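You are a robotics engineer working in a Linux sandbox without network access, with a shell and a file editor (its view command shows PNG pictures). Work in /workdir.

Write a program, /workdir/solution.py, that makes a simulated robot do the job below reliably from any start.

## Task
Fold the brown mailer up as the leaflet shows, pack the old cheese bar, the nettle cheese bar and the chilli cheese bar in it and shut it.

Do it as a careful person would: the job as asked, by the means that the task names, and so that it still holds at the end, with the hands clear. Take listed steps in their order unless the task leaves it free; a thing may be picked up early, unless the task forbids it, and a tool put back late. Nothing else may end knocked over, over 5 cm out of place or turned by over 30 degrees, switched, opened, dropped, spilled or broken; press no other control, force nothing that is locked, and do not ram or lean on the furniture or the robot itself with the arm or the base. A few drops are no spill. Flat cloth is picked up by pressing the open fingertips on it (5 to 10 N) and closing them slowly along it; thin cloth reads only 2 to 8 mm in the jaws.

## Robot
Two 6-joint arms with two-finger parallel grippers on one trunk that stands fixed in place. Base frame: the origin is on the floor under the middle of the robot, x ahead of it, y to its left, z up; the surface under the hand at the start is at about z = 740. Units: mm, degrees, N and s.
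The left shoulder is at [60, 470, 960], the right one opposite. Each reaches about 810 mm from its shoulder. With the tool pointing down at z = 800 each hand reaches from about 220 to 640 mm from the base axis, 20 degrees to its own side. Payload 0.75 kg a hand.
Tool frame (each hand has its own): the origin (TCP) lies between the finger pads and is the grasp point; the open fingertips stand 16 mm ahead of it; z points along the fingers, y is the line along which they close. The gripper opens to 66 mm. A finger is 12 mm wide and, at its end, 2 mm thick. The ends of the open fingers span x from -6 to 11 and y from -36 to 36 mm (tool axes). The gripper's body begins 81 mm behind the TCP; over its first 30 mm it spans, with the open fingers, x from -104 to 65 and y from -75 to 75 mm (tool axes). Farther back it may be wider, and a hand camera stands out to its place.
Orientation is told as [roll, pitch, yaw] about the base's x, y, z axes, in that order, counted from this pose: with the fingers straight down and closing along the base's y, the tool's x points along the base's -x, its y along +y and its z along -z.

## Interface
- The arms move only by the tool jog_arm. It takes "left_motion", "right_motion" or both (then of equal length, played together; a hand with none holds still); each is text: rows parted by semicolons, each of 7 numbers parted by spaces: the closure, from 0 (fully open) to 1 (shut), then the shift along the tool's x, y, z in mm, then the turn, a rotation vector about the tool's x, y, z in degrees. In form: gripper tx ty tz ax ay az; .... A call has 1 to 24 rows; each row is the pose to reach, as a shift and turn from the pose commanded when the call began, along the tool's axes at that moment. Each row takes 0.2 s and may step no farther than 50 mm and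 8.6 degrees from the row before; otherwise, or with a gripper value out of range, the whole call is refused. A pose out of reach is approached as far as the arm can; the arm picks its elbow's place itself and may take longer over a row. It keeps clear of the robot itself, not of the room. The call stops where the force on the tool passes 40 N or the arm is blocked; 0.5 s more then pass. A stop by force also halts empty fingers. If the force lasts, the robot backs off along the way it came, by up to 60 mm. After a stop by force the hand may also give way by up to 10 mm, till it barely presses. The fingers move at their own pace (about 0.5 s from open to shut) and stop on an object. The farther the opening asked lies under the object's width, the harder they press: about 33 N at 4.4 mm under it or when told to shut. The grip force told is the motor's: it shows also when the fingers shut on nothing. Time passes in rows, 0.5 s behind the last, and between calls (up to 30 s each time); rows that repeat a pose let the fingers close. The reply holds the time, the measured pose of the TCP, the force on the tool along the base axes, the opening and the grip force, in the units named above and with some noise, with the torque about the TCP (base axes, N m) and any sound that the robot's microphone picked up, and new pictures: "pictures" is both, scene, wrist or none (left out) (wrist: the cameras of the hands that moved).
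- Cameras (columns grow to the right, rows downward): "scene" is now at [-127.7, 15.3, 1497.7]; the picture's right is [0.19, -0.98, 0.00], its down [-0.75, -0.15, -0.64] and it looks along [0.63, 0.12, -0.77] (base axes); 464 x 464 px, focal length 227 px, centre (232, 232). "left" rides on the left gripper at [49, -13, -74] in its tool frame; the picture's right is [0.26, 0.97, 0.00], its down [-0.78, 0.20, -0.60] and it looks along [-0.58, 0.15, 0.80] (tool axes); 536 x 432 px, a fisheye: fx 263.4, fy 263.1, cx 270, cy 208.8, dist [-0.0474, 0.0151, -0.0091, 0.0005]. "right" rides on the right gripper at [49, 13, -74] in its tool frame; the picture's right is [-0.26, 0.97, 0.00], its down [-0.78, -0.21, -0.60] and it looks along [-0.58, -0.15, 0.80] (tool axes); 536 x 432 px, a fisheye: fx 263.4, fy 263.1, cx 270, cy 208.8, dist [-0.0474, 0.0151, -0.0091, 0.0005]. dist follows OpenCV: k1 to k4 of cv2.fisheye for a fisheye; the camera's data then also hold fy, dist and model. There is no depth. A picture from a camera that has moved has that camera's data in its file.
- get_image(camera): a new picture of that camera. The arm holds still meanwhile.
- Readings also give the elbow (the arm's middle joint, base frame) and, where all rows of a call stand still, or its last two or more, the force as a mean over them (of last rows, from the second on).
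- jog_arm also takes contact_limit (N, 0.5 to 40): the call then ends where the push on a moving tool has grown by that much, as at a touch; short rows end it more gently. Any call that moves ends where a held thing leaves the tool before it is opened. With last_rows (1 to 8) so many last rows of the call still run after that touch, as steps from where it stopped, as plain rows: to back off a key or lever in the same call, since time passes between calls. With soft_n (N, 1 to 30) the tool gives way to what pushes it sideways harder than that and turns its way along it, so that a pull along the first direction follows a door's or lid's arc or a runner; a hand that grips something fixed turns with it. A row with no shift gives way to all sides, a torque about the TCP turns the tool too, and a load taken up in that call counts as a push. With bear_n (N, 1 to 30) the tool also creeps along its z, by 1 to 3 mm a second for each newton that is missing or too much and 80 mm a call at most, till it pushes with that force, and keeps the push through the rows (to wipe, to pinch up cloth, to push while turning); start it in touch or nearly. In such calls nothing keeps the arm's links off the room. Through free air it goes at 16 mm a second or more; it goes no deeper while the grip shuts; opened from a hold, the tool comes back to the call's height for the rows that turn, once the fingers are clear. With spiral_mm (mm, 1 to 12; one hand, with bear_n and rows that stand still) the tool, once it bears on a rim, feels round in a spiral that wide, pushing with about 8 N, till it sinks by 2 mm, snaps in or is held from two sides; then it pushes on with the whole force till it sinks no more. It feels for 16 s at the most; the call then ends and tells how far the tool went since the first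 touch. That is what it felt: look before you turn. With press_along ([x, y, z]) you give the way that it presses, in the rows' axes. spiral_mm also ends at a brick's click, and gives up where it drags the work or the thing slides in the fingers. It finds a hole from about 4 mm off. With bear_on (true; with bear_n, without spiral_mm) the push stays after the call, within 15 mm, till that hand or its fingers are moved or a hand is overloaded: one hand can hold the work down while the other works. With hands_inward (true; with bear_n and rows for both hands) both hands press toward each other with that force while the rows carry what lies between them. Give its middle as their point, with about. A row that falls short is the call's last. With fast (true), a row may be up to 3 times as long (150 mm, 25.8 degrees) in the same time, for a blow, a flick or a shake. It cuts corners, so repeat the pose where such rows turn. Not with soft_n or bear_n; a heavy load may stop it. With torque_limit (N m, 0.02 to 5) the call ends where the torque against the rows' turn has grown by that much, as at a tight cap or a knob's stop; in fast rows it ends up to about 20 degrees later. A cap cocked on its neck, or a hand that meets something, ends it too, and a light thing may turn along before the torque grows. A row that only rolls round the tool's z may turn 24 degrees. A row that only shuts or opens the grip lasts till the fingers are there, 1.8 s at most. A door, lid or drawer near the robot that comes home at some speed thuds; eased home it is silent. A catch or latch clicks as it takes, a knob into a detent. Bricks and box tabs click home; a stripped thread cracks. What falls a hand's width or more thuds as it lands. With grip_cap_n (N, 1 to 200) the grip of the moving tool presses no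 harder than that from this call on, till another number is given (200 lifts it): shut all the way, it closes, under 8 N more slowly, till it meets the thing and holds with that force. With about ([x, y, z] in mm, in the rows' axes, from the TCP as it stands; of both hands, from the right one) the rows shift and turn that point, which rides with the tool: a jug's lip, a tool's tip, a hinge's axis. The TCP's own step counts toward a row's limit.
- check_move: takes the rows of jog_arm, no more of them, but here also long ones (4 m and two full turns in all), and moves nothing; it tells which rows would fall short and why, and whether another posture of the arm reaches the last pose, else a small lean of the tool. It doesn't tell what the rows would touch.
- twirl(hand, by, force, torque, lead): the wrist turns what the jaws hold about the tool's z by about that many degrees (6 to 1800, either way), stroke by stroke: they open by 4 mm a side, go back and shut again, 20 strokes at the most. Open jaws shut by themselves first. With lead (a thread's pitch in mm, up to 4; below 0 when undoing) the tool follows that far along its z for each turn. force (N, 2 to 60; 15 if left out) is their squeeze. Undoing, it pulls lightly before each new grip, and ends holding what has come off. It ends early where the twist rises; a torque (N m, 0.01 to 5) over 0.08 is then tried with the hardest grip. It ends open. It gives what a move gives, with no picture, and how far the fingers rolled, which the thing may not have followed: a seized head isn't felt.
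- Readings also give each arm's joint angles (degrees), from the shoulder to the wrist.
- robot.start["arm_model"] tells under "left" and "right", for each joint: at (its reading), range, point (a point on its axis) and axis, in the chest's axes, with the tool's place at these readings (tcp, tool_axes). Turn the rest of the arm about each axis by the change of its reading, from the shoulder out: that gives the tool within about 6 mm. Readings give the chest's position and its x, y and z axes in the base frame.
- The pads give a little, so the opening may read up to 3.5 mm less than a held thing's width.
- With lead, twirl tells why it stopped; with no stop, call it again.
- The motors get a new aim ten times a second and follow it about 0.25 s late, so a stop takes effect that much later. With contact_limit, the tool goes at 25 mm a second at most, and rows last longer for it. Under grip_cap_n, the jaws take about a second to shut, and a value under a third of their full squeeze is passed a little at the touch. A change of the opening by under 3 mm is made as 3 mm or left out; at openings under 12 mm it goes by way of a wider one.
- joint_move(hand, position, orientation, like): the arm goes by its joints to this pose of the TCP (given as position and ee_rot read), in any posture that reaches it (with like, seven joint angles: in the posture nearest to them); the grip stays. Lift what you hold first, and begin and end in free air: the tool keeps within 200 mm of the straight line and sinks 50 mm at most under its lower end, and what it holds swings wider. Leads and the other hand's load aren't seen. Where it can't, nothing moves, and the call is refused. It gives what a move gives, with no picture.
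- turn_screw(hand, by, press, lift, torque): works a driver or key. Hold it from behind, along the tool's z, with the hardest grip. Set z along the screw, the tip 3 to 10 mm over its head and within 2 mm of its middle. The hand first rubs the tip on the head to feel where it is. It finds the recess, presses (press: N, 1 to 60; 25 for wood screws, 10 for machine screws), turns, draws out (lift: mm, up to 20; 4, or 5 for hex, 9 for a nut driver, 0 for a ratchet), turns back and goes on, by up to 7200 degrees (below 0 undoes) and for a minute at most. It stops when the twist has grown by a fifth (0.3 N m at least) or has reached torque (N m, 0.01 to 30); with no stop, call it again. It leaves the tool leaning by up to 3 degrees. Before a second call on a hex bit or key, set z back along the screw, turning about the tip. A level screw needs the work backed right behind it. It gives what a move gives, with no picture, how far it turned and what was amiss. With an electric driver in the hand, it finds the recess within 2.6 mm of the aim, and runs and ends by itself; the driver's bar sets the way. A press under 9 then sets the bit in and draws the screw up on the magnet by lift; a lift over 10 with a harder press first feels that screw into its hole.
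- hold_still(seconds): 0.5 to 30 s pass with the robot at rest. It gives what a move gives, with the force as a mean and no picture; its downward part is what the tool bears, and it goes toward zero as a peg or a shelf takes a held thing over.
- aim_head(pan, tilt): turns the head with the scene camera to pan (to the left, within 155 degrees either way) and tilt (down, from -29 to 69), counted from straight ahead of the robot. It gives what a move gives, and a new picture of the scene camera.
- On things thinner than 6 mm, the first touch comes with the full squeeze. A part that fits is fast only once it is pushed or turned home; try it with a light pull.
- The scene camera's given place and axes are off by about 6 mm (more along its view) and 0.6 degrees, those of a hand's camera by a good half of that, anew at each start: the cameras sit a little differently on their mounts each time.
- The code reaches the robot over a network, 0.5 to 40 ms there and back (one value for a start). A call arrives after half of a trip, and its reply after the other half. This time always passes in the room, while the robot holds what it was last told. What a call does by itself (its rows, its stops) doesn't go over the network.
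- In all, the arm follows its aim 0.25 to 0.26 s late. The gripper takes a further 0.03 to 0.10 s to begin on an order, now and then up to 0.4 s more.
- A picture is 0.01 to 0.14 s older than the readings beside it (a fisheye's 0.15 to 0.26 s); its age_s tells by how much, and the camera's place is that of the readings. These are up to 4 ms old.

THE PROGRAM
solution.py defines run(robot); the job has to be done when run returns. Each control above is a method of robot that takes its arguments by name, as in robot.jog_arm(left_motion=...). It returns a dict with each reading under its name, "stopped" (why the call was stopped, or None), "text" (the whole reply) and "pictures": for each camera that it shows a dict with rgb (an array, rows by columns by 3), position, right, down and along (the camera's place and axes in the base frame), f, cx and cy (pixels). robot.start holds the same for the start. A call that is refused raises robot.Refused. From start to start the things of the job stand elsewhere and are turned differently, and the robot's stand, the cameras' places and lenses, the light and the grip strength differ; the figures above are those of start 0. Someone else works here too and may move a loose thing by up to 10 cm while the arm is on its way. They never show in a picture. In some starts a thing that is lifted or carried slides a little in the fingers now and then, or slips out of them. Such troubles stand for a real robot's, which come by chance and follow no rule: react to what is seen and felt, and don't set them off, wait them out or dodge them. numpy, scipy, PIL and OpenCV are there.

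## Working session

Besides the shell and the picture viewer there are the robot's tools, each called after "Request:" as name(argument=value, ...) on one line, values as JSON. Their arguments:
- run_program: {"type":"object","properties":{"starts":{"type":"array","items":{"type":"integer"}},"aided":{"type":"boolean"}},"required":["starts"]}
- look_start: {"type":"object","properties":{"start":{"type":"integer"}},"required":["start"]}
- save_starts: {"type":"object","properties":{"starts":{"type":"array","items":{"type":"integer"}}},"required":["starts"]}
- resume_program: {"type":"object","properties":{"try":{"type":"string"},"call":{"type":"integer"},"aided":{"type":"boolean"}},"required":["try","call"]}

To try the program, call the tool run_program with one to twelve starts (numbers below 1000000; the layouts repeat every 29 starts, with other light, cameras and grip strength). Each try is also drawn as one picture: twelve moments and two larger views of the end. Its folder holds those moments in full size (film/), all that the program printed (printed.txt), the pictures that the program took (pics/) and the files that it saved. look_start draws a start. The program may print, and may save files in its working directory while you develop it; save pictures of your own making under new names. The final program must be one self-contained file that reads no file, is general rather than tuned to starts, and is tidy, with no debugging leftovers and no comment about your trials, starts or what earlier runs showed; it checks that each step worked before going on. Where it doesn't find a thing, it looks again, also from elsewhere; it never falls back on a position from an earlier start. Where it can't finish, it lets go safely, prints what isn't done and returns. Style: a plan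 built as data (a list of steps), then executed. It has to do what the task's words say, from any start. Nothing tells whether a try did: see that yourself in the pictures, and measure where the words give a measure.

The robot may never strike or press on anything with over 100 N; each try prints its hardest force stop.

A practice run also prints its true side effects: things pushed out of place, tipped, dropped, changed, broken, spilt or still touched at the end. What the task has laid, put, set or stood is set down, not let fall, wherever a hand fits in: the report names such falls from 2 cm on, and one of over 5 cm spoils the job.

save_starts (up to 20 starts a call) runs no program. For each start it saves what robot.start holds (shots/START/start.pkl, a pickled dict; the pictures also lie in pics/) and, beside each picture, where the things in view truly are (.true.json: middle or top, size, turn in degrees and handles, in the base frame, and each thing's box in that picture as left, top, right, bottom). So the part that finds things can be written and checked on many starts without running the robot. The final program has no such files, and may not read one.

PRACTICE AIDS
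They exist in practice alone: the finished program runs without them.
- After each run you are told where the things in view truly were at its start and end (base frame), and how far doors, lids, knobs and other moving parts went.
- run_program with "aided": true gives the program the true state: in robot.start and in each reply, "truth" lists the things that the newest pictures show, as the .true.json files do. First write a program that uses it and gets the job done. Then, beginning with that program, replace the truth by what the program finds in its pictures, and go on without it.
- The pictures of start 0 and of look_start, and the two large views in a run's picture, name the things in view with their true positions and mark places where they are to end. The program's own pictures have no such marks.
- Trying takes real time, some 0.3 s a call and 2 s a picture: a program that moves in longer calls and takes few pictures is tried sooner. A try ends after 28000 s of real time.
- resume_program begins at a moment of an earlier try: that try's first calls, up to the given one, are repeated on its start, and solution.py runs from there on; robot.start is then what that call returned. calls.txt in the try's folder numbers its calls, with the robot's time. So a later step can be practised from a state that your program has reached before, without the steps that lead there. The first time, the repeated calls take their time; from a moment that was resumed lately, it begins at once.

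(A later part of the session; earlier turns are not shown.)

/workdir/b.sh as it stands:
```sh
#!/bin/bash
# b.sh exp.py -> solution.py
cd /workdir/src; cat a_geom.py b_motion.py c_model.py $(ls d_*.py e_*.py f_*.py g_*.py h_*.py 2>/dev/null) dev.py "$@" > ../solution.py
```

```bash
cd /workdir && cat src/d_vision.py
```

```text
# ---------------------------------------------------------------- pictures

CARD_TINT = 0.15        # how much redder than blue the card is, beside the table's grey


def camera_pose(picture):
    return vec(*picture['position']), Rotation.from_matrix(np.column_stack([picture[k] for k in ('right', 'down', 'along')])).as_matrix()


def sample(image, pixels, order=1):
    return map_coordinates(image, [pixels[..., 1], pixels[..., 0]], order=order, cval=0)


class View:
    """A picture with its colours balanced on the table, and the place of its camera."""

    def __init__(self, picture, pose=None, mount=None):
        self.position, self.axes = pose or camera_pose(picture)
        self.focal, self.centre = vec(picture['f'], picture.get('fy', picture['f'])), vec(picture['cx'], picture['cy'])
        self.warp = np.array([*picture['dist'][::-1], 1]) if 'dist' in picture else None
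        rgb = cv2.GaussianBlur(picture['rgb'].astype(np.float32), (0, 0), 0.7)
        pixels = np.dstack(np.meshgrid(np.arange(rgb.shape[1]), np.arange(rgb.shape[0])))
        clear = np.zeros(rgb.shape[:2], np.uint8)
        clear[3:-3, 3:-3] = 1
        if mount is not None:
            clear[np.linalg.norm(pixels - self.centre, axis=2) > 258] = 0
            for shape in FINGER_SHAPES:
                cv2.fillPoly(clear, [self.project(shape, mount).round().astype(np.int32)], 0)
            clear = cv2.erode(clear, np.ones((9, 9)))
        else:
            clear[self.on_level(pixels, BASE_TOP)[..., 0] < BASE_EDGE + 8] = 0
        ground = self.on_level(pixels[::4, ::4], TABLE)
        colours = rgb[::4, ::4][(np.abs(ground[..., :2] - (480, 0)) < (220, 520)).all(2) & (clear[::4, ::4] > 0)]
        if len(colours) < 200:
            raise Trouble('a camera does not see the table')
        colours = colours[colours.sum(1) > 0.5 * np.percentile(colours.sum(1), 95)]
        warmth = (colours[:, 0] - colours[:, 2]) / colours.sum(1)
        self.rgb = rgb / np.median(colours[np.abs(warmth - np.percentile(warmth, 8)) < 0.03], 0)
        red, green, blue = np.moveaxis(self.rgb, 2, 0)
        self.light, self.warm = self.rgb.mean(2), red - blue
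        self.tint = self.warm / (3 * self.light + 0.01)
        hue = (green - blue) / np.maximum(self.warm, 0.01)
        self.clear = (clear > 0).astype(np.float32)
        self.card = ((self.tint > CARD_TINT / 2) & (self.tint < 2.2 * CARD_TINT) & (np.abs(hue - 0.57) < 0.28) & (self.light > 0.25)) * self.clear
        self.vote = np.where(self.card > 0, 1, -1.0 * (self.light > 0.5) * (self.tint < CARD_TINT / 2) * self.clear).astype(np.float32)

    def project(self, points, pose=None):
        position, axes = pose or (self.position, self.axes)
        local = (points - position) @ axes
        if self.warp is None:
            return self.centre + self.focal * local[..., :2] / np.maximum(local[..., 2:], 1)
        off = np.hypot(local[..., :1], local[..., 1:2]) + 1e-9
        angle = np.minimum(np.arctan2(off, local[..., 2:]), 1.6)
        return self.centre + self.focal * local[..., :2] * angle * np.polyval(self.warp, angle ** 2) / off

    def rays(self, pixels, axes=None):
        flat = (pixels - self.centre) / self.focal
        off = np.linalg.norm(flat, axis=-1, keepdims=True) + 1e-9
        angle = np.arctan(off) if self.warp is None else off
        for _ in range(0 if self.warp is None else 6):
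            angle = np.minimum(off / np.polyval(self.warp, angle ** 2), 1.6)
        return np.concatenate([np.sin(angle) * flat / off, np.cos(angle)], -1) @ (self.axes if axes is None else axes).T

    def from_above(self, image, place, length, width, step, z=0):
        """A part of an image as it would look from straight above, with rows along the x of a frame on the table."""
        x, y = np.meshgrid(np.arange(-length / 2, length / 2, step), np.arange(-width / 2, width / 2, step), indexing='ij')
        points = placed(np.dstack([x, y, np.full(x.shape, z)]), place)
        return points, cv2.remap(image, self.project(points).astype(np.float32), None, cv2.INTER_LINEAR)

    def on_level(self, pixels, z):
        """Where the rays of some pixels meet a level plane."""
        rays = self.rays(pixels)
        return self.position + rays * (z - self.position[2]) / np.minimum(rays[..., 2:], -1e-3)


def finger_shapes():
    """Outlines, in tool axes, that together cover the open fingers."""
    corners = np.array([(10, 0, 16), (-1, 0, 16), (19, 25, -34), (19, 3, -34), (-18, 25, -34), (-18, 3, -34), (33, 28, -48), (33, 4, -48),
                        (-27, 28, -56), (-27, 5, -56), (22, 28, -72), (22, 4, -72), (-24, 4, -75), (-24, 28, -75)]) + (0, OPEN / 2, 0)
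    return [np.concatenate([np.linspace(p, q, 6) for p, q in ((a, b), (b, tip), (tip, a))]) * (1, side, 1)
            for side in (1, -1) for a, b in itertools.combinations(corners, 2) for tip in corners[:2]]


FINGER_SHAPES = finger_shapes()


def find_mount(view, light, mount):
    """Where a camera really sits on its hand, from the outline of the open fingertips."""
    points, along = [], []
    for side in (1, -1):
        outer, inner = vec(9.67, side * 33.17, 16.06), vec(-0.74, side * 33.17, 16.06)
        for start, way, low, high, count, sign in ((outer, vec(0.18, side * 0.5, -1), 2.5, 22, 10, 1), (inner, vec(1, 0, 0), 2.6, 7.8, 5, 1),
                                                   (inner, vec(-0.34, side * 0.09, -1), 4, 35, 10, -1)):
            points += [start + way * step for step in np.linspace(low, high, count)]
            along += [way * side * sign] * count
    points, along = np.array(points), np.array(along)

    def pose(change):
        return mount[0] + change[:3], mount[1] @ rot(*change[3:])

    change = np.zeros(6)
    for width in (14, 6, 3, 2):
        pixels = view.project(points, pose(change))
        normals = (view.project(points + along / 10, pose(change)) - pixels)[:, ::-1] * (1, -1)
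        normals /= np.linalg.norm(normals, axis=1, keepdims=True)
        line = pixels[:, None] + normals[:, None] * np.arange(-width, width + 0.1, 0.25)[:, None]
        profile = sample(light, line)
        profile *= np.sign(np.mean(profile[:, -1] - profile[:, 0]))
        step = np.gradient(profile, axis=1).argmax(1)
        found = line[np.arange(len(line)), step]
        good = (profile[:, -1] - profile[:, 0] > 0.2) & (step > 0) & (step < line.shape[1] - 1)
        change = least_squares(lambda c: np.append(((view.project(points, pose(c)) - found) * normals).sum(1)[good],
                                                   0.4 * c / (3, 3, 3, 0.3, 0.3, 0.3)), change, loss='soft_l1', f_scale=0.3).x
    return pose(change)


# ---------------------------------------------------------------- finding the mailer

def rim(outline, step, margin=0.0):
    """Points along an outline and the outward normal at each."""
    sense = np.sign(cv2.contourArea(outline.astype(np.float32), oriented=True))
    points, normals = [], []
    for a, b in zip(outline, np.roll(outline, -1, 0)):
        count = max(1, round(np.linalg.norm(b - a) / step))
        points += [a + (b - a) * (k + margin) / count for k in range(count)]
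        normals += [sense * unit(b - a)[::-1] * (1, -1)] * count
    return np.array(points), np.array(normals)


def blank_map():
    """Which panel each square millimetre of the flat blank belongs to."""
    labels = np.full((600, 600), -1, np.int16)
    for index, panel in enumerate(PANELS.values()):
        cv2.fillPoly(labels, [((panel.outline[:, ::-1] + 300) * 8).round().astype(np.int32)], index, shift=3)
    return labels


NAMES = list(PANELS)
BLANK_MAP = blank_map()
RIMS = [rim(panel.outline, 3.5, 0.5) for panel in PANELS.values()]
EDGE_PANEL = np.concatenate([np.full(len(points), index) for index, (points, _) in enumerate(RIMS)])
EDGE_POINT = lifted(np.concatenate([points for points, _ in RIMS]), CARD / 2)
EDGE_NORMAL = lifted(np.concatenate([normals for _, normals in RIMS]), 0)
SHAPES = [lifted(rim(panel.outline, 35)[0], CARD / 2) for panel in PANELS.values()]


class Fit:
    """The mailer's place and creases, and small changes of the cameras' poses, made to agree with some views."""

    def __init__(self, views, place, angles, place_doubt, angle_doubts, camera_doubt):
        self.views = views
        self.prior = np.concatenate([place, [angles.get(name, 0) for name in NAMES], np.zeros(6 * len(views))])
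        self.doubt = np.concatenate([np.multiply(place_doubt, (1, 1, 0.4)), [angle_doubts.get(name, 0) for name in NAMES],
                                     np.tile(np.repeat(camera_doubt, 3), len(views))])
        self.values, self.free = self.prior.copy(), np.flatnonzero(self.doubt)
        self.limits = [(-np.inf, np.inf)] * len(self.prior)
        self.limits[3:3 + len(NAMES)] = [(-25 if 'ear' in name[0] else -5, 91 if name == 'lid' else 170) for name in NAMES]
        self.match, self.seen, self.information = 0, 0, None

    @property
    def place(self):
        return self.values[:3].copy()

    @property
    def angles(self):
        return dict(zip(NAMES, self.values[3:]))

    def poses(self, values):
        """The turns and shifts of the panels and the poses of the cameras, all in the mailer's frame."""
        panels = folded(dict(zip(NAMES, values[3:])))
        frame, origin = rot(0, 0, values[2]), vec(*values[:2], TABLE)
        cameras = [(frame.T @ (view.position + change[:3] - origin), frame.T @ rot(*change[3:]) @ view.axes)
                   for view, change in zip(self.views, values[3 + len(NAMES):].reshape(-1, 6))]
        return np.array([panels[name][0] for name in NAMES]), np.array([panels[name][1] for name in NAMES]), cameras

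    def overlap(self, values):
        """How much card, less how much of other things, the views show where the mailer is taken to be."""
        turns, shifts, cameras = self.poses(values)
        shapes = [shape @ turn.T + shift for shape, turn, shift in zip(SHAPES, turns, shifts)]
        total, ends = 0, np.cumsum([len(shape) for shape in shapes])[:-1]
        for view, camera in zip(self.views, cameras):
            mask = np.zeros(view.vote.shape, np.uint8)
            for pixels in np.split((view.project(np.concatenate(shapes), camera) * 8).astype(np.int32), ends):
                cv2.fillPoly(mask, [pixels], 1, shift=3)
            total += cv2.mean(view.vote, mask)[0] * cv2.countNonZero(mask)
        return total

    def search(self, scales=(0.6, 0.3, 0.15, 0.07), least=1.0):
        """Climb to the best overlap, in what is doubted by more than the least."""
        def score(values):
            return self.overlap(values) - 10 * np.sum(((values - self.prior)[self.free] / self.doubt[self.free]) ** 2)

        best = score(self.values)
        for scale in scales:
            for _ in range(10):
                before = best
                for index, sign in itertools.product(np.flatnonzero(self.doubt > least), (1, -1)):
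                    trial = self.values.copy()
                    trial[index] += sign * scale * self.doubt[index]
                    rating = score(trial) if self.limits[index][0] <= trial[index] <= self.limits[index][1] else -np.inf
                    if rating > best:
                        best, self.values = rating, trial
                if best == before:
                    break
        return best

    @staticmethod
    def depth(turns, shifts, origin, rays):
        """How far each ray goes till it meets the mailer."""
        starts = np.einsum('pi,pij->pj', origin - shifts, turns)[:, None]
        ways = rays @ turns
        length = (CARD / 2 - starts[..., 2]) / (ways[..., 2] + 1e-9)
        cells = np.clip(starts[..., :2] + length[..., None] * ways[..., :2] + 300.5, 0, 599).astype(int)
        hit = (BLANK_MAP[cells[..., 0], cells[..., 1]] == np.arange(len(NAMES))[:, None]) & (length > 0)
        return np.where(hit, length, np.inf).min(0)

    def edges(self, view, turns, shifts, camera, chosen=slice(None)):
        """The edge points in sight: their panels, places in the blank, pixels, outward normals, and the depth behind them."""
        panel, point, normal = EDGE_PANEL[chosen], EDGE_POINT[chosen], EDGE_NORMAL[chosen]
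        centre = np.einsum('nij,nj->ni', turns[panel], point) + shifts[panel]
        face, out = turns[panel][:, :, 2], np.einsum('nij,nj->ni', turns[panel], normal)
        sight = centre - camera[0]
        across = np.cross(sight, np.cross(face, out))
        across *= np.sign((across * out).sum(1, keepdims=True)) / np.linalg.norm(across, axis=1, keepdims=True)
        rise = np.sign((across * face).sum(1, keepdims=True)) * CARD / 2
        pixels = view.project(centre + rise * face, camera)
        along = view.project(centre + rise * face + np.cross(face, out) / 10, camera) - pixels
        normals = along[:, ::-1] * (1, -1) / (np.linalg.norm(along, axis=1, keepdims=True) + 1e-9)
        normals *= np.sign(((view.project(centre + rise * face + across / 10, camera) - pixels) * normals).sum(1, keepdims=True))
        behind = np.min([self.depth(turns, shifts, camera[0], view.rays(pixels + step * normals, camera[1])) for step in (1.5, 4)], 0)
        behind -= np.linalg.norm(sight, axis=1)
        keep = (behind > 6) & (sample(view.clear, pixels, 0) > 0)
        return panel[keep], (point + rise * (0, 0, 1))[keep], pixels[keep], normals[keep], behind[keep]

    def refine(self, widths=(8, 4, 2.5, 2)):
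        """Bring the mailer's outline onto the edges between card and other things."""
        for width in widths:
            turns, shifts, cameras = self.poses(self.values)
            matches, self.seen = [], 0
            for view, camera in zip(self.views, cameras):
                panel, point, pixels, normals, behind = self.edges(view, turns, shifts, camera)
                line = pixels[:, None] + normals[:, None] * np.arange(-width, width + 0.1, 0.25)[:, None]
                slope = -4 * np.gradient(sample(view.warm, line), axis=1) * sample(view.clear, line, 0)
                step = slope.argmax(1)
                found = line[np.arange(len(line)), step]
                outer = np.isinf(behind) & (sample(view.light, pixels + 4 * normals) > 0.45) & (sample(view.light, pixels - 4 * normals) > 0.25)
                good = outer & (slope.max(1) > 0.035) & (step > 0) & (step < line.shape[1] - 1)
                good &= (sample(view.card, found - 3 * normals, 0) > 0) & (sample(view.tint, found + 3 * normals) < CARD_TINT / 2)
                matches.append((panel[good], point[good], found[good], normals[good]))
                self.seen += outer.sum()

            def misses(free):
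                values = self.values.copy()
                values[self.free] = free
                turns, shifts, cameras = self.poses(values)
                apart = [((view.project(np.einsum('nij,nj->ni', turns[panel], point) + shifts[panel], camera) - found) * normals).sum(1)
                         for view, camera, (panel, point, found, normals) in zip(self.views, cameras, matches)]
                soft = max(0.6, width / 4)
                apart = np.concatenate(apart)
                return np.append(np.sign(apart) * soft * np.sqrt(np.log1p((apart / soft) ** 2)) / 1.5,
                                 (free - self.prior[self.free]) / self.doubt[self.free])

            result = least_squares(misses, self.values[self.free], x_scale=self.doubt[self.free], max_nfev=12)
            self.values[self.free], self.information = result.x, result.jac.T @ result.jac
            self.match = np.sum(np.abs(result.fun[:-len(self.free)]) < 0.55) / max(self.seen, 1)
        return self

    def scan(self, name, low, high):
        """Turn a flap through a range of angles, and leave it where its edges show best."""
        index, ratings = NAMES.index(name), []
        angles = np.arange(low, high, 1.5)
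        for angle in angles:
            self.values[3 + index] = angle
            turns, shifts, cameras = self.poses(self.values)
            rating = 0
            for view, camera in zip(self.views, cameras):
                pixels, normals = self.edges(view, turns, shifts, camera, EDGE_PANEL == index)[2:4]
                line = pixels[:, None] + normals[:, None] * np.arange(-2, 2.1)[:, None]
                shade = np.abs(np.diff(np.log(sample(view.light, line) + 0.1))) + 2 * np.abs(np.diff(sample(view.tint, line)))
                inside = sample(view.card, pixels - 4 * normals, 0)
                rating += np.sum(np.minimum(shade @ (0.5, 1, 1, 0.5) / 0.2, 1) * inside - 0.4)
            ratings.append(rating)
        self.values[3 + index] = angles[np.argmax(ratings)]
        return angles, ratings


def find_mailer(view, angles):
    """Search the whole table for the mailer, bent as it is taken to be."""
    pixels = np.argwhere(view.card > 0)[:, ::-1]
    ground = view.on_level(pixels, TABLE)
    mask = np.zeros(view.card.shape, np.uint8)
    mask[tuple(pixels[(np.abs(ground[:, :2] - (400, 0)) < (300, 500)).all(1)].T[::-1])] = 1
    count, _, stats, middles = cv2.connectedComponentsWithStats(cv2.morphologyEx(mask, cv2.MORPH_CLOSE, np.ones((5, 5))))
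    if count < 2:
        raise Trouble('the mailer is not in sight')
    body = Scene(vec(0, 0, 0), angles).mailer_points().mean(0)
    middle = view.on_level(middles[1 + stats[1:, cv2.CC_STAT_AREA].argmax()], body[2])
    fits = [Fit([view], vec(*(middle - rot(0, 0, yaw) @ body)[:2], yaw), angles, 50, {}, (0, 0)) for yaw in range(-180, 180, 30)]
    return max(fits, key=lambda fit: fit.search((0.4, 0.2, 0.1, 0.04))).place


# ---------------------------------------------------------------- finding the other things

BAR_COLOURS = {'old': ((0.3, 0.3, 0.28), (1.5, 1.2, 0.55)),       # sleeve and cheese, against the table's grey
               'nettle': ((0.55, 0.88, 0.45), (1.4, 1.4, 1.05)),
               'chilli': ((1.25, 0.42, 0.36), (1.5, 1.3, 0.8))}
CONTRASTS = np.array([(0.25, 0.25, 0.25), (1.5, -1.5, 0), (0, 1.2, -1.2)], np.float32).T


def bar_pattern(name, step, label):
    """How a bar looks from above, with its label shifted to one side, or hidden."""
    x, y = np.meshgrid(np.arange(-54, 54.1), np.arange(-33, 33.1), indexing='ij')
    image = np.full((*x.shape, 3), 0.9, np.float32)
    image[(np.abs(x) <= BAR[0] / 2) & (np.abs(y) <= BAR[1] / 2)] = BAR_COLOURS[name][1]
    image[(np.abs(x) <= 32) & (np.abs(y) <= BAR[1] / 2)] = BAR_COLOURS[name][0]
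    if label is not None:
        image[(np.abs(x) <= 25) & (np.abs(y - label) <= 15)] = 1.25
    return cv2.GaussianBlur(image, (0, 0), step)[::step, ::step] @ CONTRASTS


def match_bar(view, name, middle, size, step, yaws, z):
    """The best match for a bar in a square around a point: how good it is, and the bar's place."""
    patterns, best = [bar_pattern(name, step, label) for label in (-4, 4, None)], (0, None)
    image = np.where(view.clear[..., None] > 0, view.rgb, 0.9).astype(np.float32) @ CONTRASTS
    for yaw in yaws:
        points, patch = view.from_above(image, (*middle[:2], yaw), size + 108, size + 66, step, z)
        ripple = np.random.default_rng(0).normal(0, 0.05, patch.shape).astype(np.float32)     # keeps plain areas from matching
        match = np.max([cv2.matchTemplate(patch + ripple, pattern, cv2.TM_CCOEFF_NORMED) for pattern in patterns], 0)
        row, column = np.unravel_index(match.argmax(), match.shape)
        best = max(best, (match[row, column], vec(*points[row + 54 // step, column + 33 // step, :2], yaw)), key=lambda rated: rated[0])
    return best


def find_bar(view, name, middle, size, base=0):
    """Look for a bar coarsely and then finely.  It lies as high as the base over the table."""
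    z = base + BAR[2] - 2
    place = match_bar(view, name, middle, size, 3, range(0, 180, 15), z)[1]
    if place is None:
        return 0, None
    return match_bar(view, name, place, 16, 2, place[2] + np.arange(-10, 10.1, 2), z)


def find_leaflet(view):
    """Points on an upright wall over the leaflet's foot."""
    points, light = view.from_above(view.light, (760, 0, 0), 420, 1100, 3)
    white = (light > min(1.2, (1 + np.percentile(light, 96)) / 2)) & (view.from_above(view.card, (760, 0, 0), 420, 1100, 3)[1] < 0.3)
    _, labels, stats, _ = cv2.connectedComponentsWithStats(cv2.dilate(white.astype(np.uint8), np.ones((3, 3))))
    if len(stats) < 2 or stats[1:, cv2.CC_STAT_AREA].max() < 1500:
        return np.zeros((0, 3))
    hull = cv2.convexHull(points[labels == 1 + stats[1:, cv2.CC_STAT_AREA].argmax()][:, :2].astype(np.float32))[:, 0]
    front = rim(hull, 10)
    foot = front[0][(front[1][:, 0] < -0.8) & (front[0][:, 0] < hull[:, 0].min() + 90)]
    return np.concatenate([lifted(foot + (z / 8, 0), TABLE + z) for z in range(0, 281, 14)])
```

```bash
cd /workdir && for s in 15 18; do echo "#### $s"; grep -n -E "^==|not done|: |found|moved|LOOK" runs/082_start$s/log.txt | cut -c1-170 | awk '/pack the/{p=1} p||NR<8' | head -40; done; ls runs/082_start15 | head -80 | tr '\n' ' '
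```

```text
#### 15
1:== 0 find the things and learn where the hands are lead 1
5:found [301.5 -11.2 -26.8] leaflet [ 655.  -242.5  740. ] [ 708.  167. 1020.]
8:== 87 lay the blank out lead 1
12:105 LOOK 293,-8,-26 d0.0,0.0,0.0 m0.96/1023 
16:   moved old [440.  440.  -33.9]
17:142 LOOK 292,-9,-26 d-0.2,-0.1,0.0 m0.95/1030 
21:   moved chilli [ 440.  -460.    31.3]
87:== 794 pack the old cheese bar lead -1
100:858 LOOK 379,-6,9 d0.8,0.2,-0.5 m0.91/971 
102:== 858 pack the nettle cheese bar lead -1
109:pack the nettle cheese bar: the nettle bar is not in sight
110:892 LOOK 380,-6,9 d1.0,0.4,-0.5 m0.90/997 
112:== 892 pack the nettle cheese bar lead -1
119:pack the nettle cheese bar: the nettle bar is not in sight
120:926 LOOK 379,-6,9 d0.8,0.4,-0.4 m0.90/1010 
122:== 926 pack the nettle cheese bar lead -1
129:pack the nettle cheese bar: the nettle bar is not in sight
130:961 LOOK 379,-6,9 d0.8,0.4,-0.5 m0.90/1001 
132:== 961 pack the nettle cheese bar lead -1
139:pack the nettle cheese bar: the nettle bar is not in sight
140:995 LOOK 379,-6,9 d0.8,0.4,-0.4 m0.90/1014 
142:not done: pack the nettle cheese bar; pack the chilli cheese bar; bend the lid's left wing and its tuck; bend the lid's right wing and its tuck; bend the tuck square;
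#### 18
1:== 0 find the things and learn where the hands are lead 1
5:found [347.2 -61.9 -22. ] leaflet [ 649. -317.  740.] [ 690.   89. 1020.]
8:== 82 lay the blank out lead 1
12:99 LOOK 342,-83,-22 d0.0,0.0,0.0 m0.96/1272 
16:   moved nettle [480.  380.  -40.6]
17:134 LOOK 342,-83,-22 d-0.1,0.1,0.0 m0.96/1267 
21:   moved chilli [ 440.  -460.    31.3]
91:== 816 pack the old cheese bar lead -1
98:pack the old cheese bar: the old bar is not in sight
99:850 LOOK 384,-3,6 d1.5,0.5,0.2 m0.90/1055 
101:== 850 pack the old cheese bar lead -1
108:pack the old cheese bar: the old bar is not in sight
109:884 LOOK 384,-3,6 d1.5,0.6,0.2 m0.88/1057 
111:== 884 pack the old cheese bar lead -1
118:pack the old cheese bar: the old bar is not in sight
119:919 LOOK 384,-3,6 d1.7,0.4,0.3 m0.90/1052 
121:== 919 pack the old cheese bar lead -1
128:pack the old cheese bar: the old bar is not in sight
129:953 LOOK 384,-3,6 d1.5,0.5,0.3 m0.89/1063 
131:not done: pack the old cheese bar; pack the nettle cheese bar; pack the chilli cheese bar; bend the lid's left wing and its tuck; bend the lid's right wing and its tu
calls.txt film film.png keep01_scene.pkl keep02_cal.pkl keep03_scene.pkl keep04_scene.pkl keep05_look.pkl keep06_bar.pkl keep07_look.pkl keep08_bar.pkl keep09_look.pkl keep10_look.pkl keep11_look.pkl keep12_look.pkl keep13_look.pkl keep14_look.pkl keep15_look.pkl keep16_look.pkl keep17_look.pkl keep18_look.pkl keep19_look.pkl keep20_look.pkl keep21_look.pkl keep22_scene.pkl keep23_scene.pkl keep24_scene.pkl keep25_bar.pkl keep26_bar.pkl keep27_look.pkl keep28_scene.pkl keep29_scene.pkl keep30_scene.pkl keep31_look.pkl keep32_scene.pkl keep33_scene.pkl keep34_scene.pkl keep35_look.pkl keep36_scene.pkl keep37_scene.pkl keep38_scene.pkl keep39_look.pkl keep40_scene.pkl keep41_scene.pkl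 keep42_scene.pkl keep43_look.pkl log.txt pics printed.txt solution.py state01.pkl state02.pkl state03.pkl state04.pkl state05.pkl state06.pkl state07.pkl state08.pkl state09.pkl state10.pkl state11.pkl state12.pkl state13.pkl state14.pkl 
```

```bash
cd /workdir && cat vt.py tmp/k1.py res.py tmp/moves.py
```

```text
"""vision test helpers"""
import pickle, json, time, sys
exec(''.join(open('/workdir/src/'+f).read() for f in ('a_geom.py','b_motion.py','c_model.py','d_vision.py')))
import os
for _f in ('d_world.py',):
    if os.path.exists('/workdir/src/'+_f): exec(open('/workdir/src/'+_f).read())
LOGGING=False; exec(open('/workdir/src/dev.py').read())
np.set_printoptions(precision=2,suppress=True,linewidth=200)
def overlay(fit,scale=1):
    out=[]; turns,shifts,cams=fit.poses(fit.values)
    for v,c in zip(fit.views,cams):
        im=np.clip(v.rgb[:,:,::-1]*150,0,255).astype(np.uint8); im[v.clear==0]//=2; im=cv2.resize(im,None,fx=scale,fy=scale,interpolation=cv2.INTER_CUBIC)
        p,pt,px,n,b=fit.edges(v,turns,shifts,c)
        for u,bb in zip(px,b): cv2.circle(im,tuple((((u+.5)*scale-.5)*8).astype(int)),5,(0,0,255) if np.isinf(bb) else (255,0,0),-1,cv2.LINE_AA,3)
        if v.warp is not None: im=im[::-1,::-1]
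        c_=np.zeros((int(464*scale),int(536*scale),3),np.uint8); c_[:im.shape[0],:im.shape[1]]=im; out.append(c_)
    return out
def sheet(ims,cols,path='/workdir/tmp/a.png',scale=1):
    ims=list(ims)
    while len(ims)%cols: ims.append(ims[0]*0)
    im=np.vstack([np.hstack(ims[i:i+cols]) for i in range(0,len(ims),cols)]); cv2.imwrite(path,cv2.resize(im,None,fx=scale,fy=scale,interpolation=cv2.INTER_AREA))
def shot(s):
    r=pickle.load(open(f'/workdir/shots/{s}/start.pkl','rb')); T={}
    for cam in ('scene','left','right'):
        t=json.load(open(f'/workdir/shots/{s}/pics/000_{cam}.true.json')); T.update({x['name']:x for x in (t['things'] if isinstance(t,dict) else t)})
    return r,T
def kept(run,tag=''):
    import glob
    return [pickle.load(open(f,'rb')) for f in sorted(glob.glob(f'/workdir/runs/{run}*/keep*{tag}*.pkl'))]
def hands_of(k=None):
    r=shot(0)[0]; H=[Hand(n,r) for n in ('left','right')]
    if k:
        for h in H: h.errors,h.mount=k['cal'][h.name]
    return H

def views_of(k): return [hand_view(h,p) for h,p in zip(hands_of(k)*2,k['data'][0])]
def scene_of(k): return Scene(k['place'],dict(k['angles']),dict(k['before']))
import sys; sys.path.insert(0,'/workdir')
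exec(open('/workdir/vt.py').read())
exec(''.join(open('/workdir/src/'+f).read() for f in ('e_fold.py','f_pack.py','g_close.py')))
class Stop(Exception): pass
class R:
    start=shot(0)[0]
def mk(run,n):
    k=pickle.load(open(f'/workdir/runs/{run}/state{n:02d}.pkl','rb'))
    rig=Rig(R,Scene(**k['scene'])); rig.lead=k['lead']
    for s,h in rig.hands.items():
        h.errors,h.mount,h.q,h.command,h.slack,a=k['hands'][s]; h.aim=Aim(**a)
    return rig,k
def report(rig,hand,way,then):
    aim=rig.target(hand.aim,way); aims=[aim]+rig.path(aim,then)
    st=[rig.stretch(hand,a) for a in aims]
    options=[hand.readings_for(a.tcp,a.tool) for a in aims]
    out='stretch %.0f@%d/%d'%(max(st),np.argmax(st),len(st))
    if all(options):
        for start in options[0]:
            track=[start]
            for c in options[1:]: track.append(track[-1]+wrap(nearest(c,track[-1])-track[-1]))
            r=[room(q) for q in track]; i=int(np.argmin(r)); out+=' | room %.0f@%d %s'%(r[i],i,np.round(track[i]))
    return out
if __name__=='__main__':
    import glob
    for run,step,fn,side in (('078_start4','tuck the lid in',tuck_in,1),('078_start4','tuck the lid in',tuck_in,-1),('078_start1','tuck the lid in',tuck_in,1),('078_start8','tuck the lid in',tuck_in,1),('078_start2','raise the back wall',raise_back,1)):
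        ns=[i+1 for i,f in enumerate(sorted(glob.glob(f'/workdir/runs/{run}/state*.pkl'))) if pickle.load(open(f,'rb'))['step']==step]
        rig,k=mk(run,ns[-1]); rig.use(rig.scene.place,side); print(run,step,ns,rig.scene.place)
        def jump(hand,way,then=()):
            if then: print('  ',report(rig,hand,way,then)); raise Stop
        rig.jump=jump
        try: fn(rig)
        except Stop: pass
"""res.py RUN_startN stateNo [nsteps]: build a solution that resumes the plan at a saved step; prints the call number"""
import sys,pickle,base64,subprocess
run,n=sys.argv[1],int(sys.argv[2]); cnt=int(sys.argv[3]) if len(sys.argv)>3 else 99
k=pickle.load(open(f'runs/{run}/state{n:02d}.pkl','rb'))
calls=[l.split() for l in open(f'runs/{run}/calls.txt')]; call=[c[0] for c in calls if c[0].isdigit() and float(c[1])<=k['time']+.06][-1]
name=sys.argv[4] if len(sys.argv)>4 else k['step']
open('src/x_res.py','w').write(f'''
import base64
def restore(robot):
    k=pickle.loads(base64.b64decode({base64.b64encode(pickle.dumps(k))!r}))
    rig=Rig(robot,Scene(**k['scene'])); rig.head,rig.lead,rig.learnt=k['head'],k['lead'],True; SEEN['off']=k['off']
    for s,h in rig.hands.items():
        h.errors,h.mount,h.q,h.command,h.slack,a=k['hands'][s]; h.aim=Aim(**a)
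    rig.scene.packed={{n:e for n,e in zip(rig.scene.packed,(-1,1,0))}} if isinstance(rig.scene.packed,list) else rig.scene.packed
    if k['step'].startswith('pack'): rig.use(rig.scene.place,1); look(rig)
    return rig
def run(robot):
    rig,plan=restore(robot),build_plan(); i=[s.name for s in plan].index({name!r}); plan=plan[i:i+{cnt}]
    while plan and carry_out(rig,plan[0]): plan.pop(0)
    print('not done: '+plan[0].name if plan else 'done')
''')
subprocess.run(['./b.sh','x_res.py']+sys.argv[5:]); print(run,k['step'],'call',call)
import re,sys,glob,numpy as np
for d in sorted(sum((glob.glob(f'runs/{r}_*') for r in sys.argv[1:]),[])):
    last={}; out=[]; M=None
    for l in open(d+'/log.txt'):
        m=re.match(r'\s+(moved )?(old|nettle|chilli) [^\[]*\[([^\]]*)\]',l)
        if l.startswith('=='): step=l[3:].strip()[:28]
        if m:
            p=np.array(m[3].split(),float)
            if not m[1] and m[2] in last and np.linalg.norm(p[:2]-last[m[2]][:2])>28: out.append('%s: %s %s->%s'%(step,m[2],last[m[2]][:2].round(),p[:2].round()))
            last[m[2]]=p
        m=re.match(r'\d+ LOOK (-?\d+),(-?\d+),(-?\d+)',l)
        if m:
            p=np.array(m.groups(),float)
            if M is not None and np.linalg.norm(p[:2]-M[:2])>20 and 'lay the' not in step and 'back wall' not in step: out.append('%s: box %s->%s'%(step,M,p))
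            M=p
    print(d[5:],*out,sep=' | ')
```

```bash
cd /workdir && for s in 27 25 16; do echo "#### $s"; cut -c1-175 runs/082_start$s/log.txt | awk -v s=$s 's==27&&/^==.*pack the old/{p=1} s==25{p=1} s==16&&/^==.*stand the/{p=1} p' | head -62; done
```

```text
#### 27
== 823 pack the old cheese bar lead -1
   in box old 0.43 [393.7  78.4   5. ] [-135.7 -239.1   -4. ]
    old 0.69 [530.2 317.6   9. ]
    nettle 0.49 [529.9 319.6   9. ]
    chilli 0.64 [ 442.7 -461.3   34. ]
    nettle 0.49 [530.7 316.7   9. ]
    nettle 0.49 [532.3 321.3   9. ]
    old left 180 16 0.80 [529.9 317.5   9. ] [0.5 0.  0. ]
854 grip 2,-0,6 e0,1,-1 F1,-1,4 op46 click, click
   in hand 0.65 [-0.9 -2.1] 0 [ 0.3 -0.8  0. ]
864 down 8,-34,8 e-0,1,3 F-4,14,6 op46
875 off -18,200,120 e1,1,1 F3,-7,-3 op0
891 LOOK 381,-6,9 d1.2,0.7,0.2 m0.91/1004 
   in box old 0.69 [396.4 -49.2  13. ] [-0.   8.3  2. ]
== 891 pack the nettle cheese bar lead -1
   in box nettle 0.45 [397.4 -49.   13. ] [ 155.  -334.6   36. ]
    nettle 0.45 [242.6 290.6 154. ]
    chilli 0.64 [ 442. -462.   32.]
    nettle 0.43 [244.6 288.3 154. ]
    nettle 0.46 [244.1 293.2 154. ]
pack the nettle cheese bar: the nettle bar is not in sight
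925 LOOK 380,-6,9 d1.1,0.7,0.2 m0.87/1037 
   in box nettle 0.45 [397.2 -49.   13. ] [ 154.8 -334.5   36. ]
== 925 pack the nettle cheese bar lead -1
   in box nettle 0.45 [397.2 -49.   13. ] [ 154.8 -334.5   36. ]
    nettle 0.45 [242.6 290.6 154. ]
    chilli 0.64 [ 442. -462.   32.]
    nettle 0.43 [244.6 288.3 152. ]
    nettle 0.45 [244.1 293.2 154. ]
pack the nettle cheese bar: the nettle bar is not in sight
958 LOOK 380,-6,9 d1.0,0.5,0.1 m0.88/1034 
   in box nettle 0.44 [397.1 -49.2  11. ] [ 154.7 -334.7   34. ]
== 958 pack the nettle cheese bar lead -1
   in box nettle 0.44 [397.1 -49.2  11. ] [ 154.7 -334.7   34. ]
    nettle 0.43 [401.3 -58.6  11. ]
    chilli 0.64 [ 442. -462.   32.]
    nettle 0.43 [244.6 288.3 154. ]
    nettle 0.46 [244.1 293.2 154. ]
pack the nettle cheese bar: the nettle bar is not in sight
992 LOOK 380,-6,9 d0.9,0.6,0.2 m0.90/1034 
   in box nettle 0.45 [397.  -49.1  13. ] [ 154.6 -334.7   36. ]
== 992 pack the nettle cheese bar lead -1
   in box nettle 0.45 [397.  -49.1  13. ] [ 154.6 -334.7   36. ]
    nettle 0.46 [242.6 290.6 154. ]
    chilli 0.64 [ 442.7 -461.4   32. ]
    nettle 0.44 [244.6 288.3 154. ]
    nettle 0.45 [245.9 292.4 154. ]
pack the nettle cheese bar: the nettle bar is not in sight
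1026 LOOK 381,-6,9 d1.2,0.6,0.2 m0.89/1033 
   in box nettle 0.44 [397.3 -49.2  11. ] [ 154.9 -334.7   34. ]
not done: pack the nettle cheese bar; pack the chilli cheese bar; bend the lid's left wing and its tuck; bend the lid's right wing and its tuck; bend the tuck square; tuck the
#### 25
== 0 find the things and learn where the hands are lead 1
    old 0.76 [411.2 214.4 111. ]
    nettle 0.65 [317.7 352.3  75. ]
    chilli 0.70 [ 451.4 -418.9    9. ]
found [331.5 -57.2 -16.8] leaflet [ 601.  -231.1  740. ] [ 685.8  185.  1020. ]
calibrated 1.0 [8, 8]
head 0.9554317548746518 [ 1.2 -1.7 -0.6] [-0.4  0.5  0.8]
== 84 lay the blank out lead 1
    old 0.76 [398.8 214.2 113. ]
    nettle 0.66 [302.1 348.1  77. ]
    chilli 0.70 [ 450.6 -416.    11. ]
100 LOOK 327,-58,-16 d0.0,0.0,0.0 m0.95/1285 
    old left 0 4 0.85 [401.2 212.  112. ] [-2.4  1.1  0. ]
113 grip 0,-0,6 e2,-1,-2 F-1,1,3 op46 M321,-53 y-16 z741 t0
124 down 0,-0,5 e-1,-1,-1 F1,0,2 op46
   moved old [480.  380.  -40.6]
138 LOOK 326,-58,-16 d-0.3,-0.0,-0.0 m0.96/1281 
    nettle left 0 4 0.79 [303.7 346.6  75. ] [-2.9  1.7  0. ]
151 grip 0,0,6 e1,1,-0 F1,1,4 op46
158 down 0,0,5 e-0,2,-1 F1,-1,4 op46
   moved nettle [420.  480.   31.4]
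172 LOOK 326,-58,-16 d-0.2,-0.0,-0.0 m0.95/1274 
    chilli right 0 4 0.82 [ 447.5 -415.8   11. ] [-1.1 -2.7  1. ]
185 grip 0,-0,6 e0,-0,-0 F0,0,6 op46
191 down 0,-0,5 e-1,-1,0 F1,-0,5 op46
   moved chilli [ 440.  -500.    26.1]
205 LOOK 326,-58,-16 d-0.2,0.1,-0.0 m0.96/1274 
218 slid 386,67,73 e-1,0,-1 F4,-7,-4 op66 M277,-69 y-7 z742 t0
227 LOOK 281,-74,-7 d-1.3,-0.2,0.1 m0.97/1043 
== 227 raise the back wall lead -1
237 pinch 87,97,2 e-2,0,-0 F-6,5,24 op57
246 lifted 87,97,2 e-2,-0,0 F-5,6,24 op55 Rbe=38
261 LOOK 283,-73,-6 d-1.1,-0.4,0.5 m0.97/1054 Rbe=19
278 hold -20,0,8 e-5,-8,11 F3,5,-3 op36 M278,-67 y-7 z742 t0 Rbe=17
282 clamped 87,119,19 e0,-1,0 F2,0,2 op0 M281,-29 y-4 z742 t0
raise the back wall: the fingers missed the ear
310 LOOK 285,-34,-4 d-1.6,0.3,-0.0 m0.96/1041 b=-1? Rbe=19
== 310 raise the back wall lead -1
328 hold -20,-0,8 e-5,-9,10 F2,3,-3 op36
332 clamped 87,119,19 e1,-1,0 F0,-0,2 op0 M280,8 y-2 z742 t0 Rbe=19
raise the back wall: the fingers missed the ear
360 LOOK 284,4,-2 d-1.4,0.6,-0.1 m0.96/1021 b=-1? Rbe=19
== 360 raise the back wall lead -1
378 hold -20,0,8 e-6,-9,19 F3,5,-3 op36
382 clamped 87,119,19 e-1,-1,-0 F-2,1,3 op0 M279,45 y-1 z742 t0
raise the back wall: the fingers missed the ear
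410 LOOK 283,41,-0 d-2.0,0.9,0.5 m0.97/1021 b=-1? Rbe=18
not done: raise the back wall; raise the front wall; fold the left ears in; fold the right ears in; stand the walls upright; roll the right side wall in; roll the left side wa
#### 16
== 557 stand the walls upright lead 1
572 hold -8,-42,2 e0,-0,-0 F-2,-2,31 op0
577 front -90,140,85 e0,-2,2 F3,-4,-5 op0 f=84
584 back 85,190,110 e2,0,-1 F5,-4,-4 op0 Rw=2 b=85
601 LOOK 372,6,-7 d0.1,0.4,-0.5 m0.93/1256 f=86? b=85? Lo=-4(0)
== 601 roll the right side wall in lead 1
615 pinch -8,166,4 e0,2,-0 F-3,6,29 op61
623 lifted -8,166,4 e0,1,0 F-5,9,31 op59 Ri=33 Rt=2
638 LOOK 372,6,-7 d-0.1,0.0,-0.4 m0.94/1263 Lo=-4(0) Ri=18(14)
654 hold -8,-42,1 e1,0,-0 F-3,-5,27 op0 Ri=14 Rt=0
roll the right side wall in: stopped in row 3 (right hand): the force on the tool passed its limit at 46 N (the readings are from after the stop); the commanded pose is now th
677 LOOK 373,9,-7 d0.1,0.1,-0.6 m0.94/1236 Lo=-4(-0) Li=4(1) Ro=-4? Rt=-4(0) Ri=24(14)
== 677 roll the right side wall in lead 1
693 hold -8,-42,2 e-1,0,-0 F-5,-5,28 op0 M367,7 y-7 z741 t0
roll the right side wall in: stopped in row 3 (right hand): the force on the tool passed its limit at 52 N (the readings are from after the stop); the commanded pose is now th
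716 LOOK 374,12,-7 d-0.1,0.7,0.3 m0.95/1239 Lo=-5(0) Lt=5(1) Li=5(1) Ro=-4? Rt=-5(0) Ri=26(14)
== 716 roll the right side wall in lead 1
732 hold -8,-42,1 e0,1,-0 F0,-0,32 op0 M368,9 y-8 z741 t0 b=83
roll the right side wall in: stopped in row 3 (right hand): the force on the tool passed its limit at 46 N (the readings are from after the stop); the commanded pose is now th
754 LOOK 375,15,-7 d-0.3,0.8,0.1 m0.95/1235 Lo=-6(0) Lt=5(1) Li=8(1) Ro=-3? Rt=-6(0) Ri=26(14)
not done: roll the right side wall in; roll the left side wall in; pack the old cheese bar; pack the nettle cheese bar; pack the chilli cheese bar; bend the lid's left wing an
```

```bash
cd /workdir && python3 tmp/moves.py 082 078 074 073; for s in 14 17 21 23 24 26 28 18; do echo "## $s"; grep -E "^[a-z].*: " runs/082_start$s/log.txt | cut -c1-200; grep -E "^== " runs/082_start$s/log.txt | awk '{$1="";$2="";print}' | uniq -c | awk '$1>1'; grep LOOK runs/082_start$s/log.txt | tail -1; done
```

```text
073_start0 | 133 lay the blank out lead 1: nettle [340. 338.]->[278. 376.] | 1121 shut the lid lead 1: box [392.  -1. -11.]->[369.  12.  -7.]
073_start11
073_start19
074_start0 | 1094 tuck the lid in lead 1: box [387.  -4.  -1.]->[420.  -6.  -3.] | 1147 tuck the lid in lead 1: box [420.  -6.  -3.]->[446.  -8.  -7.] | 1183 tuck the lid in lead 1: box [446.  -8.  -7.]->[473. -13. -10.]
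074_start11 | 738 pack the old cheese bar : old [590. 204.]->[653. 176.] | 768 pack the old cheese bar : old [653. 176.]->[590. 204.] | 799 pack the old cheese bar : old [590. 204.]->[653. 176.]
074_start19
074_start22 | 1068 tuck the lid in lead 1: box [389.   6.  -5.]->[414.   4. -10.] | 1122 tuck the lid in lead 1: box [414.   4. -10.]->[440.  -5. -13.] | 1158 tuck the lid in lead 1: box [440.  -5. -13.]->[466. -14. -17.]
074_start3 | 1147 tuck the lid in lead 1: box [389.   5.  -2.]->[425.   1.  -6.] | 1201 tuck the lid in lead 1: box [425.   1.  -6.]->[453.  -6. -10.] | 1239 tuck the lid in lead 1: box [453.  -6. -10.]->[480. -15. -14.]
074_start7 | 1178 tuck the lid in lead 1: box [383.   7.  -4.]->[419.   3.  -4.] | 1233 tuck the lid in lead 1: box [419.   3.  -4.]->[447.  -3.  -9.] | 1269 tuck the lid in lead 1: box [447.  -3.  -9.]->[473. -11. -12.]
078_start1
078_start10
078_start13 | 808 pack the old cheese bar : old [581. 379.]->[387. 153.]
078_start2
078_start4
078_start5 | 704 roll the left side wall : box [384.   9.   0.]->[417. -38.  20.] | 845 roll the left side wall : box [417. -38.  20.]->[402. -13.  22.]
078_start6
078_start8
078_start9
082_start14
082_start15
082_start16
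082_start17
082_start18 | 816 pack the old cheese bar : old [524. 153.]->[859. 123.]
082_start21 | 974 pack the nettle cheese b: nettle [564. 275.]->[346. 276.]
082_start23
082_start24 | 921 pack the nettle cheese b: nettle [519. 339.]->[488. 392.]
082_start25
082_start26 | 934 pack the chilli cheese b: chilli [ 480. -400.]->[ 466. -340.] | 973 pack the chilli cheese b: chilli [ 464. -339.]->[ 561. -310.]
082_start27 | 140 lay the blank out lead -: nettle [335. 313.]->[530. 320.] | 891 pack the nettle cheese b: nettle [532. 321.]->[243. 291.] | 958 pack the nettle cheese b: nettle [244. 293.]->[401. -59.] | 958 pack the nettle cheese b: nettle [401. -59.]->[245. 288.]
082_start28
## 14
1243 LOOK 392,-13,3 d-0.1,-1.1,-0.3 m0.79/1416 l=86(91) t=106(90) Lw=87(92) Rw=84(91)
## 17
fold the right ears in: stopped in row 11 (right hand): the force on the tool passed its limit at 40 N (the readings are from after the stop); the commanded pose is now the measured one
      2   fold the right ears in lead -1
1292 LOOK 384,-9,7 d0.2,-1.4,0.4 m0.83/1166 l=90 t=91 Lw=82(89) Rw=85(92)
## 21
lay the blank out: stopped in row 5 (right hand): the held thing left the tool; the commanded pose is now the measured one
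fold the right ears in: stopped in row 11 (right hand): the force on the tool passed its limit at 40 N (the readings are from after the stop); the commanded pose is now the measured one
pack the nettle cheese bar: stopped (left hand): the held thing left the tool; the commanded pose is now the measured one
      2   fold the right ears in lead -1
      2   pack the nettle cheese bar lead -1
1351 LOOK 392,-3,8 d-0.2,-2.1,-0.2 m0.82/1519 l=85(91) t=116(88) Lw=88(93) Rw=86(93)
## 23
1194 LOOK 391,-21,3 d-0.8,0.4,0.1 m0.79/1496 l=86(91) t=103(89) Lw=85(93) Rw=87(94)
## 24
pack the nettle cheese bar: the fingers missed the nettle bar
      2   pack the nettle cheese bar lead -1
1294 LOOK 396,-6,6 d-1.6,1.2,-0.6 m0.80/1170 l=90 t=92(89) Lw=87(92) Rw=85(91)
## 26
pack the chilli cheese bar: stopped (right hand): the held thing left the tool; the commanded pose is now the measured one
pack the chilli cheese bar: the fingers missed the chilli bar
      3   pack the chilli cheese bar lead 1
1294 LOOK 389,14,-4 d-0.8,-0.7,0.2 m0.80/1169 l=91 t=92(88) Lw=83(93) Rw=87(92)
## 28
      4   press the lid home lead 1
1282 LOOK 387,11,-3 d-0.9,0.5,-0.2 m0.82/1170 l=90 t=91 Lw=85(92) Rw=85(92)
## 18
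fold the right ears in: stopped in row 12 (right hand): the force on the tool passed its limit at 40 N (the readings are from after the stop); the commanded pose is now the measured one
pack the old cheese bar: the old bar is not in sight
pack the old cheese bar: the old bar is not in sight
pack the old cheese bar: the old bar is not in sight
pack the old cheese bar: the old bar is not in sight
not done: pack the old cheese bar; pack the nettle cheese bar; pack the chilli cheese bar; bend the lid's left wing and its tuck; bend the lid's right wing and its tuck; bend the tuck square; tuck the
      2   fold the right ears in lead -1
      4   pack the old cheese bar lead -1
953 LOOK 384,-3,6 d1.5,0.5,0.3 m0.89/1063 
```

```bash
cd /workdir && awk '$2>636 && $2<668' runs/082_start16/calls.txt | cut -c1-260; ls runs/082_start16/film; echo; sed -n 1,22p runs/082_start16/log.txt | cut -c1-150; for s in 17 18 21; do grep -B8 -A8 "fold the right ears in: stopped" runs/082_start$s/log.txt | cut -c1-150; echo; done
```

```text
429 637.2 s joint_move
430 638.3 s hold_still
431 638.3 s get_image
432 638.3 s get_image
433 640.7 s joint_move
434 641.7 s joint_move
435 642.9 s joint_move
436 644.1 s joint_move
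437 645.3 s joint_move
438 646.5 s joint_move
439 647.7 s joint_move
440 648.9 s joint_move
441 652.0 s jog_arm
442 653.1 s jog_arm
443 654.0 s jog_arm
444 655.3 s jog_arm
445 656.8 s jog_arm
446 658.4 s jog_arm
447 659.5 s jog_arm
448 660.8 s jog_arm
449 662.3 s jog_arm
450 663.4 s jog_arm
451 664.7 s joint_move
452 665.9 s joint_move
453 667.1 s joint_move
00_0s.png
01_35s.png
02_59s.png
03_87s.png
04_125s.png
05_178s.png
06_220s.png
07_316s.png
08_447s.png
09_587s.png
10_652s.png
11_759s.png

== 0 find the things and learn where the hands are lead 1
    old 0.77 [296.2 410.  154. ]
    nettle 0.70 [521.9 233.6  11. ]
    chilli 0.75 [ 502.1 -252.     4. ]
found [329.2  -7.8  31.2] leaflet [ 640. -244.  740.] [ 694.5  167.  1020. ]
calibrated 1.0 [8, 8]
head 0.9773371104815864 [3.1 4.7 3.5] [ 0.3  0.4 -0.3]
== 84 lay the blank out lead 1
    old 0.78 [297.2 417.4 152. ]
    nettle 0.70 [520.4 239.4  11. ]
    chilli 0.76 [ 496.1 -246.     4. ]
100 LOOK 328,0,30 d0.0,0.0,0.0 m0.96/1094 
    old left 180 4 0.81 [300.6 423.5 154. ] [-1.5  2.5  1. ]
114 grip 0,-0,6 e1,-1,-1 F2,0,3 op46 M322,-2 y30 z741 t0
123 down 0,-0,5 e-1,-2,-1 F-1,-0,3 op46
   moved old [440.  460.  -31.3]
138 LOOK 328,0,30 d0.1,-0.0,-0.0 m0.96/1101 
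    nettle left 0 4 0.76 [516.9 240.5  11. ] [-3.2  1.5  0. ]
150 grip 0,-0,6 e0,1,-3 F-1,-0,2 op46
157 down 0,0,5 e-1,-2,-0 F1,1,3 op46
   moved nettle [520.  360.  -41.9]
171 LOOK 328,-0,30 d0.1,-0.1,-0.0 m0.97/1119 
448 off 23,198,107 e1,-0,1 F5,-4,-4 op0 Lbe=86
458 over -33,72,31 e-4,-1,2 F-4,6,1 op0 Lfe=143 f=77
469 off -25,196,106 e-0,0,-0 F5,-5,-4 op0 Lfe=85
487 LOOK 368,-9,7 d0.7,-0.5,0.5 m0.91/1202 Lfe=85 Lbe=84(86)
== 487 fold the right ears in lead -1
500 hold -26,-42,2 e1,1,-0 F-1,-1,28 op0
508 over 41,67,35 e2,-1,4 F-5,4,3 op0 Rbe=145 b=69
520 off 29,198,113 e-1,0,-1 F7,-2,-5 op0 Rbe=87
fold the right ears in: stopped in row 11 (right hand): the force on the tool passed its limit at 40 N (the readings are from after the stop); the com
545 LOOK 369,-4,7 d1.1,-1.0,-0.1 m0.86/1155 Rfe=2 Rbe=82(87)
== 545 fold the right ears in lead -1
558 hold -26,-42,2 e-2,1,-0 F-2,-6,27 op0 M368,-6 y7 z741 t0 f=79
566 over -36,72,34 e-4,-3,1 F-6,5,3 op0 Rfe=146 f=76
578 off -28,196,110 e-1,1,-1 F6,-2,-3 op0 Rfe=86
594 LOOK 369,-5,7 d0.0,-1.0,-0.1 m0.93/1222 Rfe=85 Rbe=83(87)
== 594 stand the walls upright lead -1
609 hold -8,-42,2 e-0,1,-0 F-1,-2,23 op0

417 off 23,198,107 e-1,-1,1 F4,-4,-5 op0 Lbe=85
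426 over -33,72,31 e-4,-2,1 F-4,6,3 op0 Lfe=144 f=76
437 off -25,196,106 e0,0,0 F5,-4,-4 op0 Lfe=85
455 LOOK 368,-9,5 d-0.2,0.3,0.1 m0.94/1232 Lfe=84 Lbe=82(85)
== 455 fold the right ears in lead -1
468 hold -26,-42,2 e-1,1,0 F0,-1,29 op0
476 over 41,67,35 e2,0,2 F-5,5,4 op0 Rbe=145 b=70
488 off 29,198,113 e-1,-1,-0 F7,-4,-4 op0 Rbe=87
fold the right ears in: stopped in row 12 (right hand): the force on the tool passed its limit at 40 N (the readings are from after the stop); the com
513 LOOK 373,0,7 d-0.1,0.8,-0.3 m0.91/1180 Rfe=-8 Rbe=82(87)
== 513 fold the right ears in lead -1
526 hold -26,-42,2 e0,0,0 F-0,-1,27 op0 M370,1 y7 z741 t0 f=72
534 over -40,72,36 e-4,-3,1 F-6,5,2 op0 Rfe=149 f=74
546 off -32,196,113 e0,1,-1 F7,-3,-4 op0 Rfe=88
562 LOOK 373,-0,7 d-0.2,0.5,-0.3 m0.92/1238 Rfe=86 Rbe=82(87)
== 562 stand the walls upright lead -1
576 hold -8,-42,2 e0,-0,-0 F1,-0,26 op0

480 off 23,198,107 e-0,-1,1 F5,-3,-4 op0 Lbe=86
488 over -33,72,31 e-5,-2,1 F-4,6,3 op0 Lfe=145 f=77
499 off -25,196,106 e-0,-0,0 F6,-4,-4 op0 Lfe=86
516 LOOK 371,-10,4 d0.1,-0.8,-0.3 m0.95/1211 Lfe=85 Lbe=84 Lo=-4(0)
== 516 fold the right ears in lead -1
529 hold -26,-42,2 e1,0,-0 F-2,-4,26 op0
537 over 41,67,35 e3,0,3 F-5,3,4 op0 Rbe=146 b=69
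549 off 30,198,114 e0,1,-1 F6,-2,-4 op0 Rbe=87
fold the right ears in: stopped in row 11 (right hand): the force on the tool passed its limit at 40 N (the readings are from after the stop); the com
574 LOOK 377,-1,6 d1.2,-1.2,-0.2 m0.90/1160 Lo=-4(0) Li=4(-0) Rfe=-10(-6) Rbe=82(87)
== 574 fold the right ears in lead -1
587 hold -26,-42,2 e1,0,-0 F-1,-2,26 op0 M376,3 y7 z741 t0 f=70
595 over -41,72,37 e-4,-3,1 F-6,5,2 op0 M379,6 y8 z741 t0 Rfe=154 f=72
606 off -34,196,114 e-0,0,-1 F6,-4,-4 op0 Rfe=92
622 LOOK 379,2,8 d0.3,-1.8,0.5 m0.95/1227 Li=4(-0) Rfe=91 Rbe=83(87) Ro=-3(0) Ri=5(1)
== 622 stand the walls upright lead -1
636 hold -8,-42,2 e0,0,-0 F-1,-1,25 op0
```

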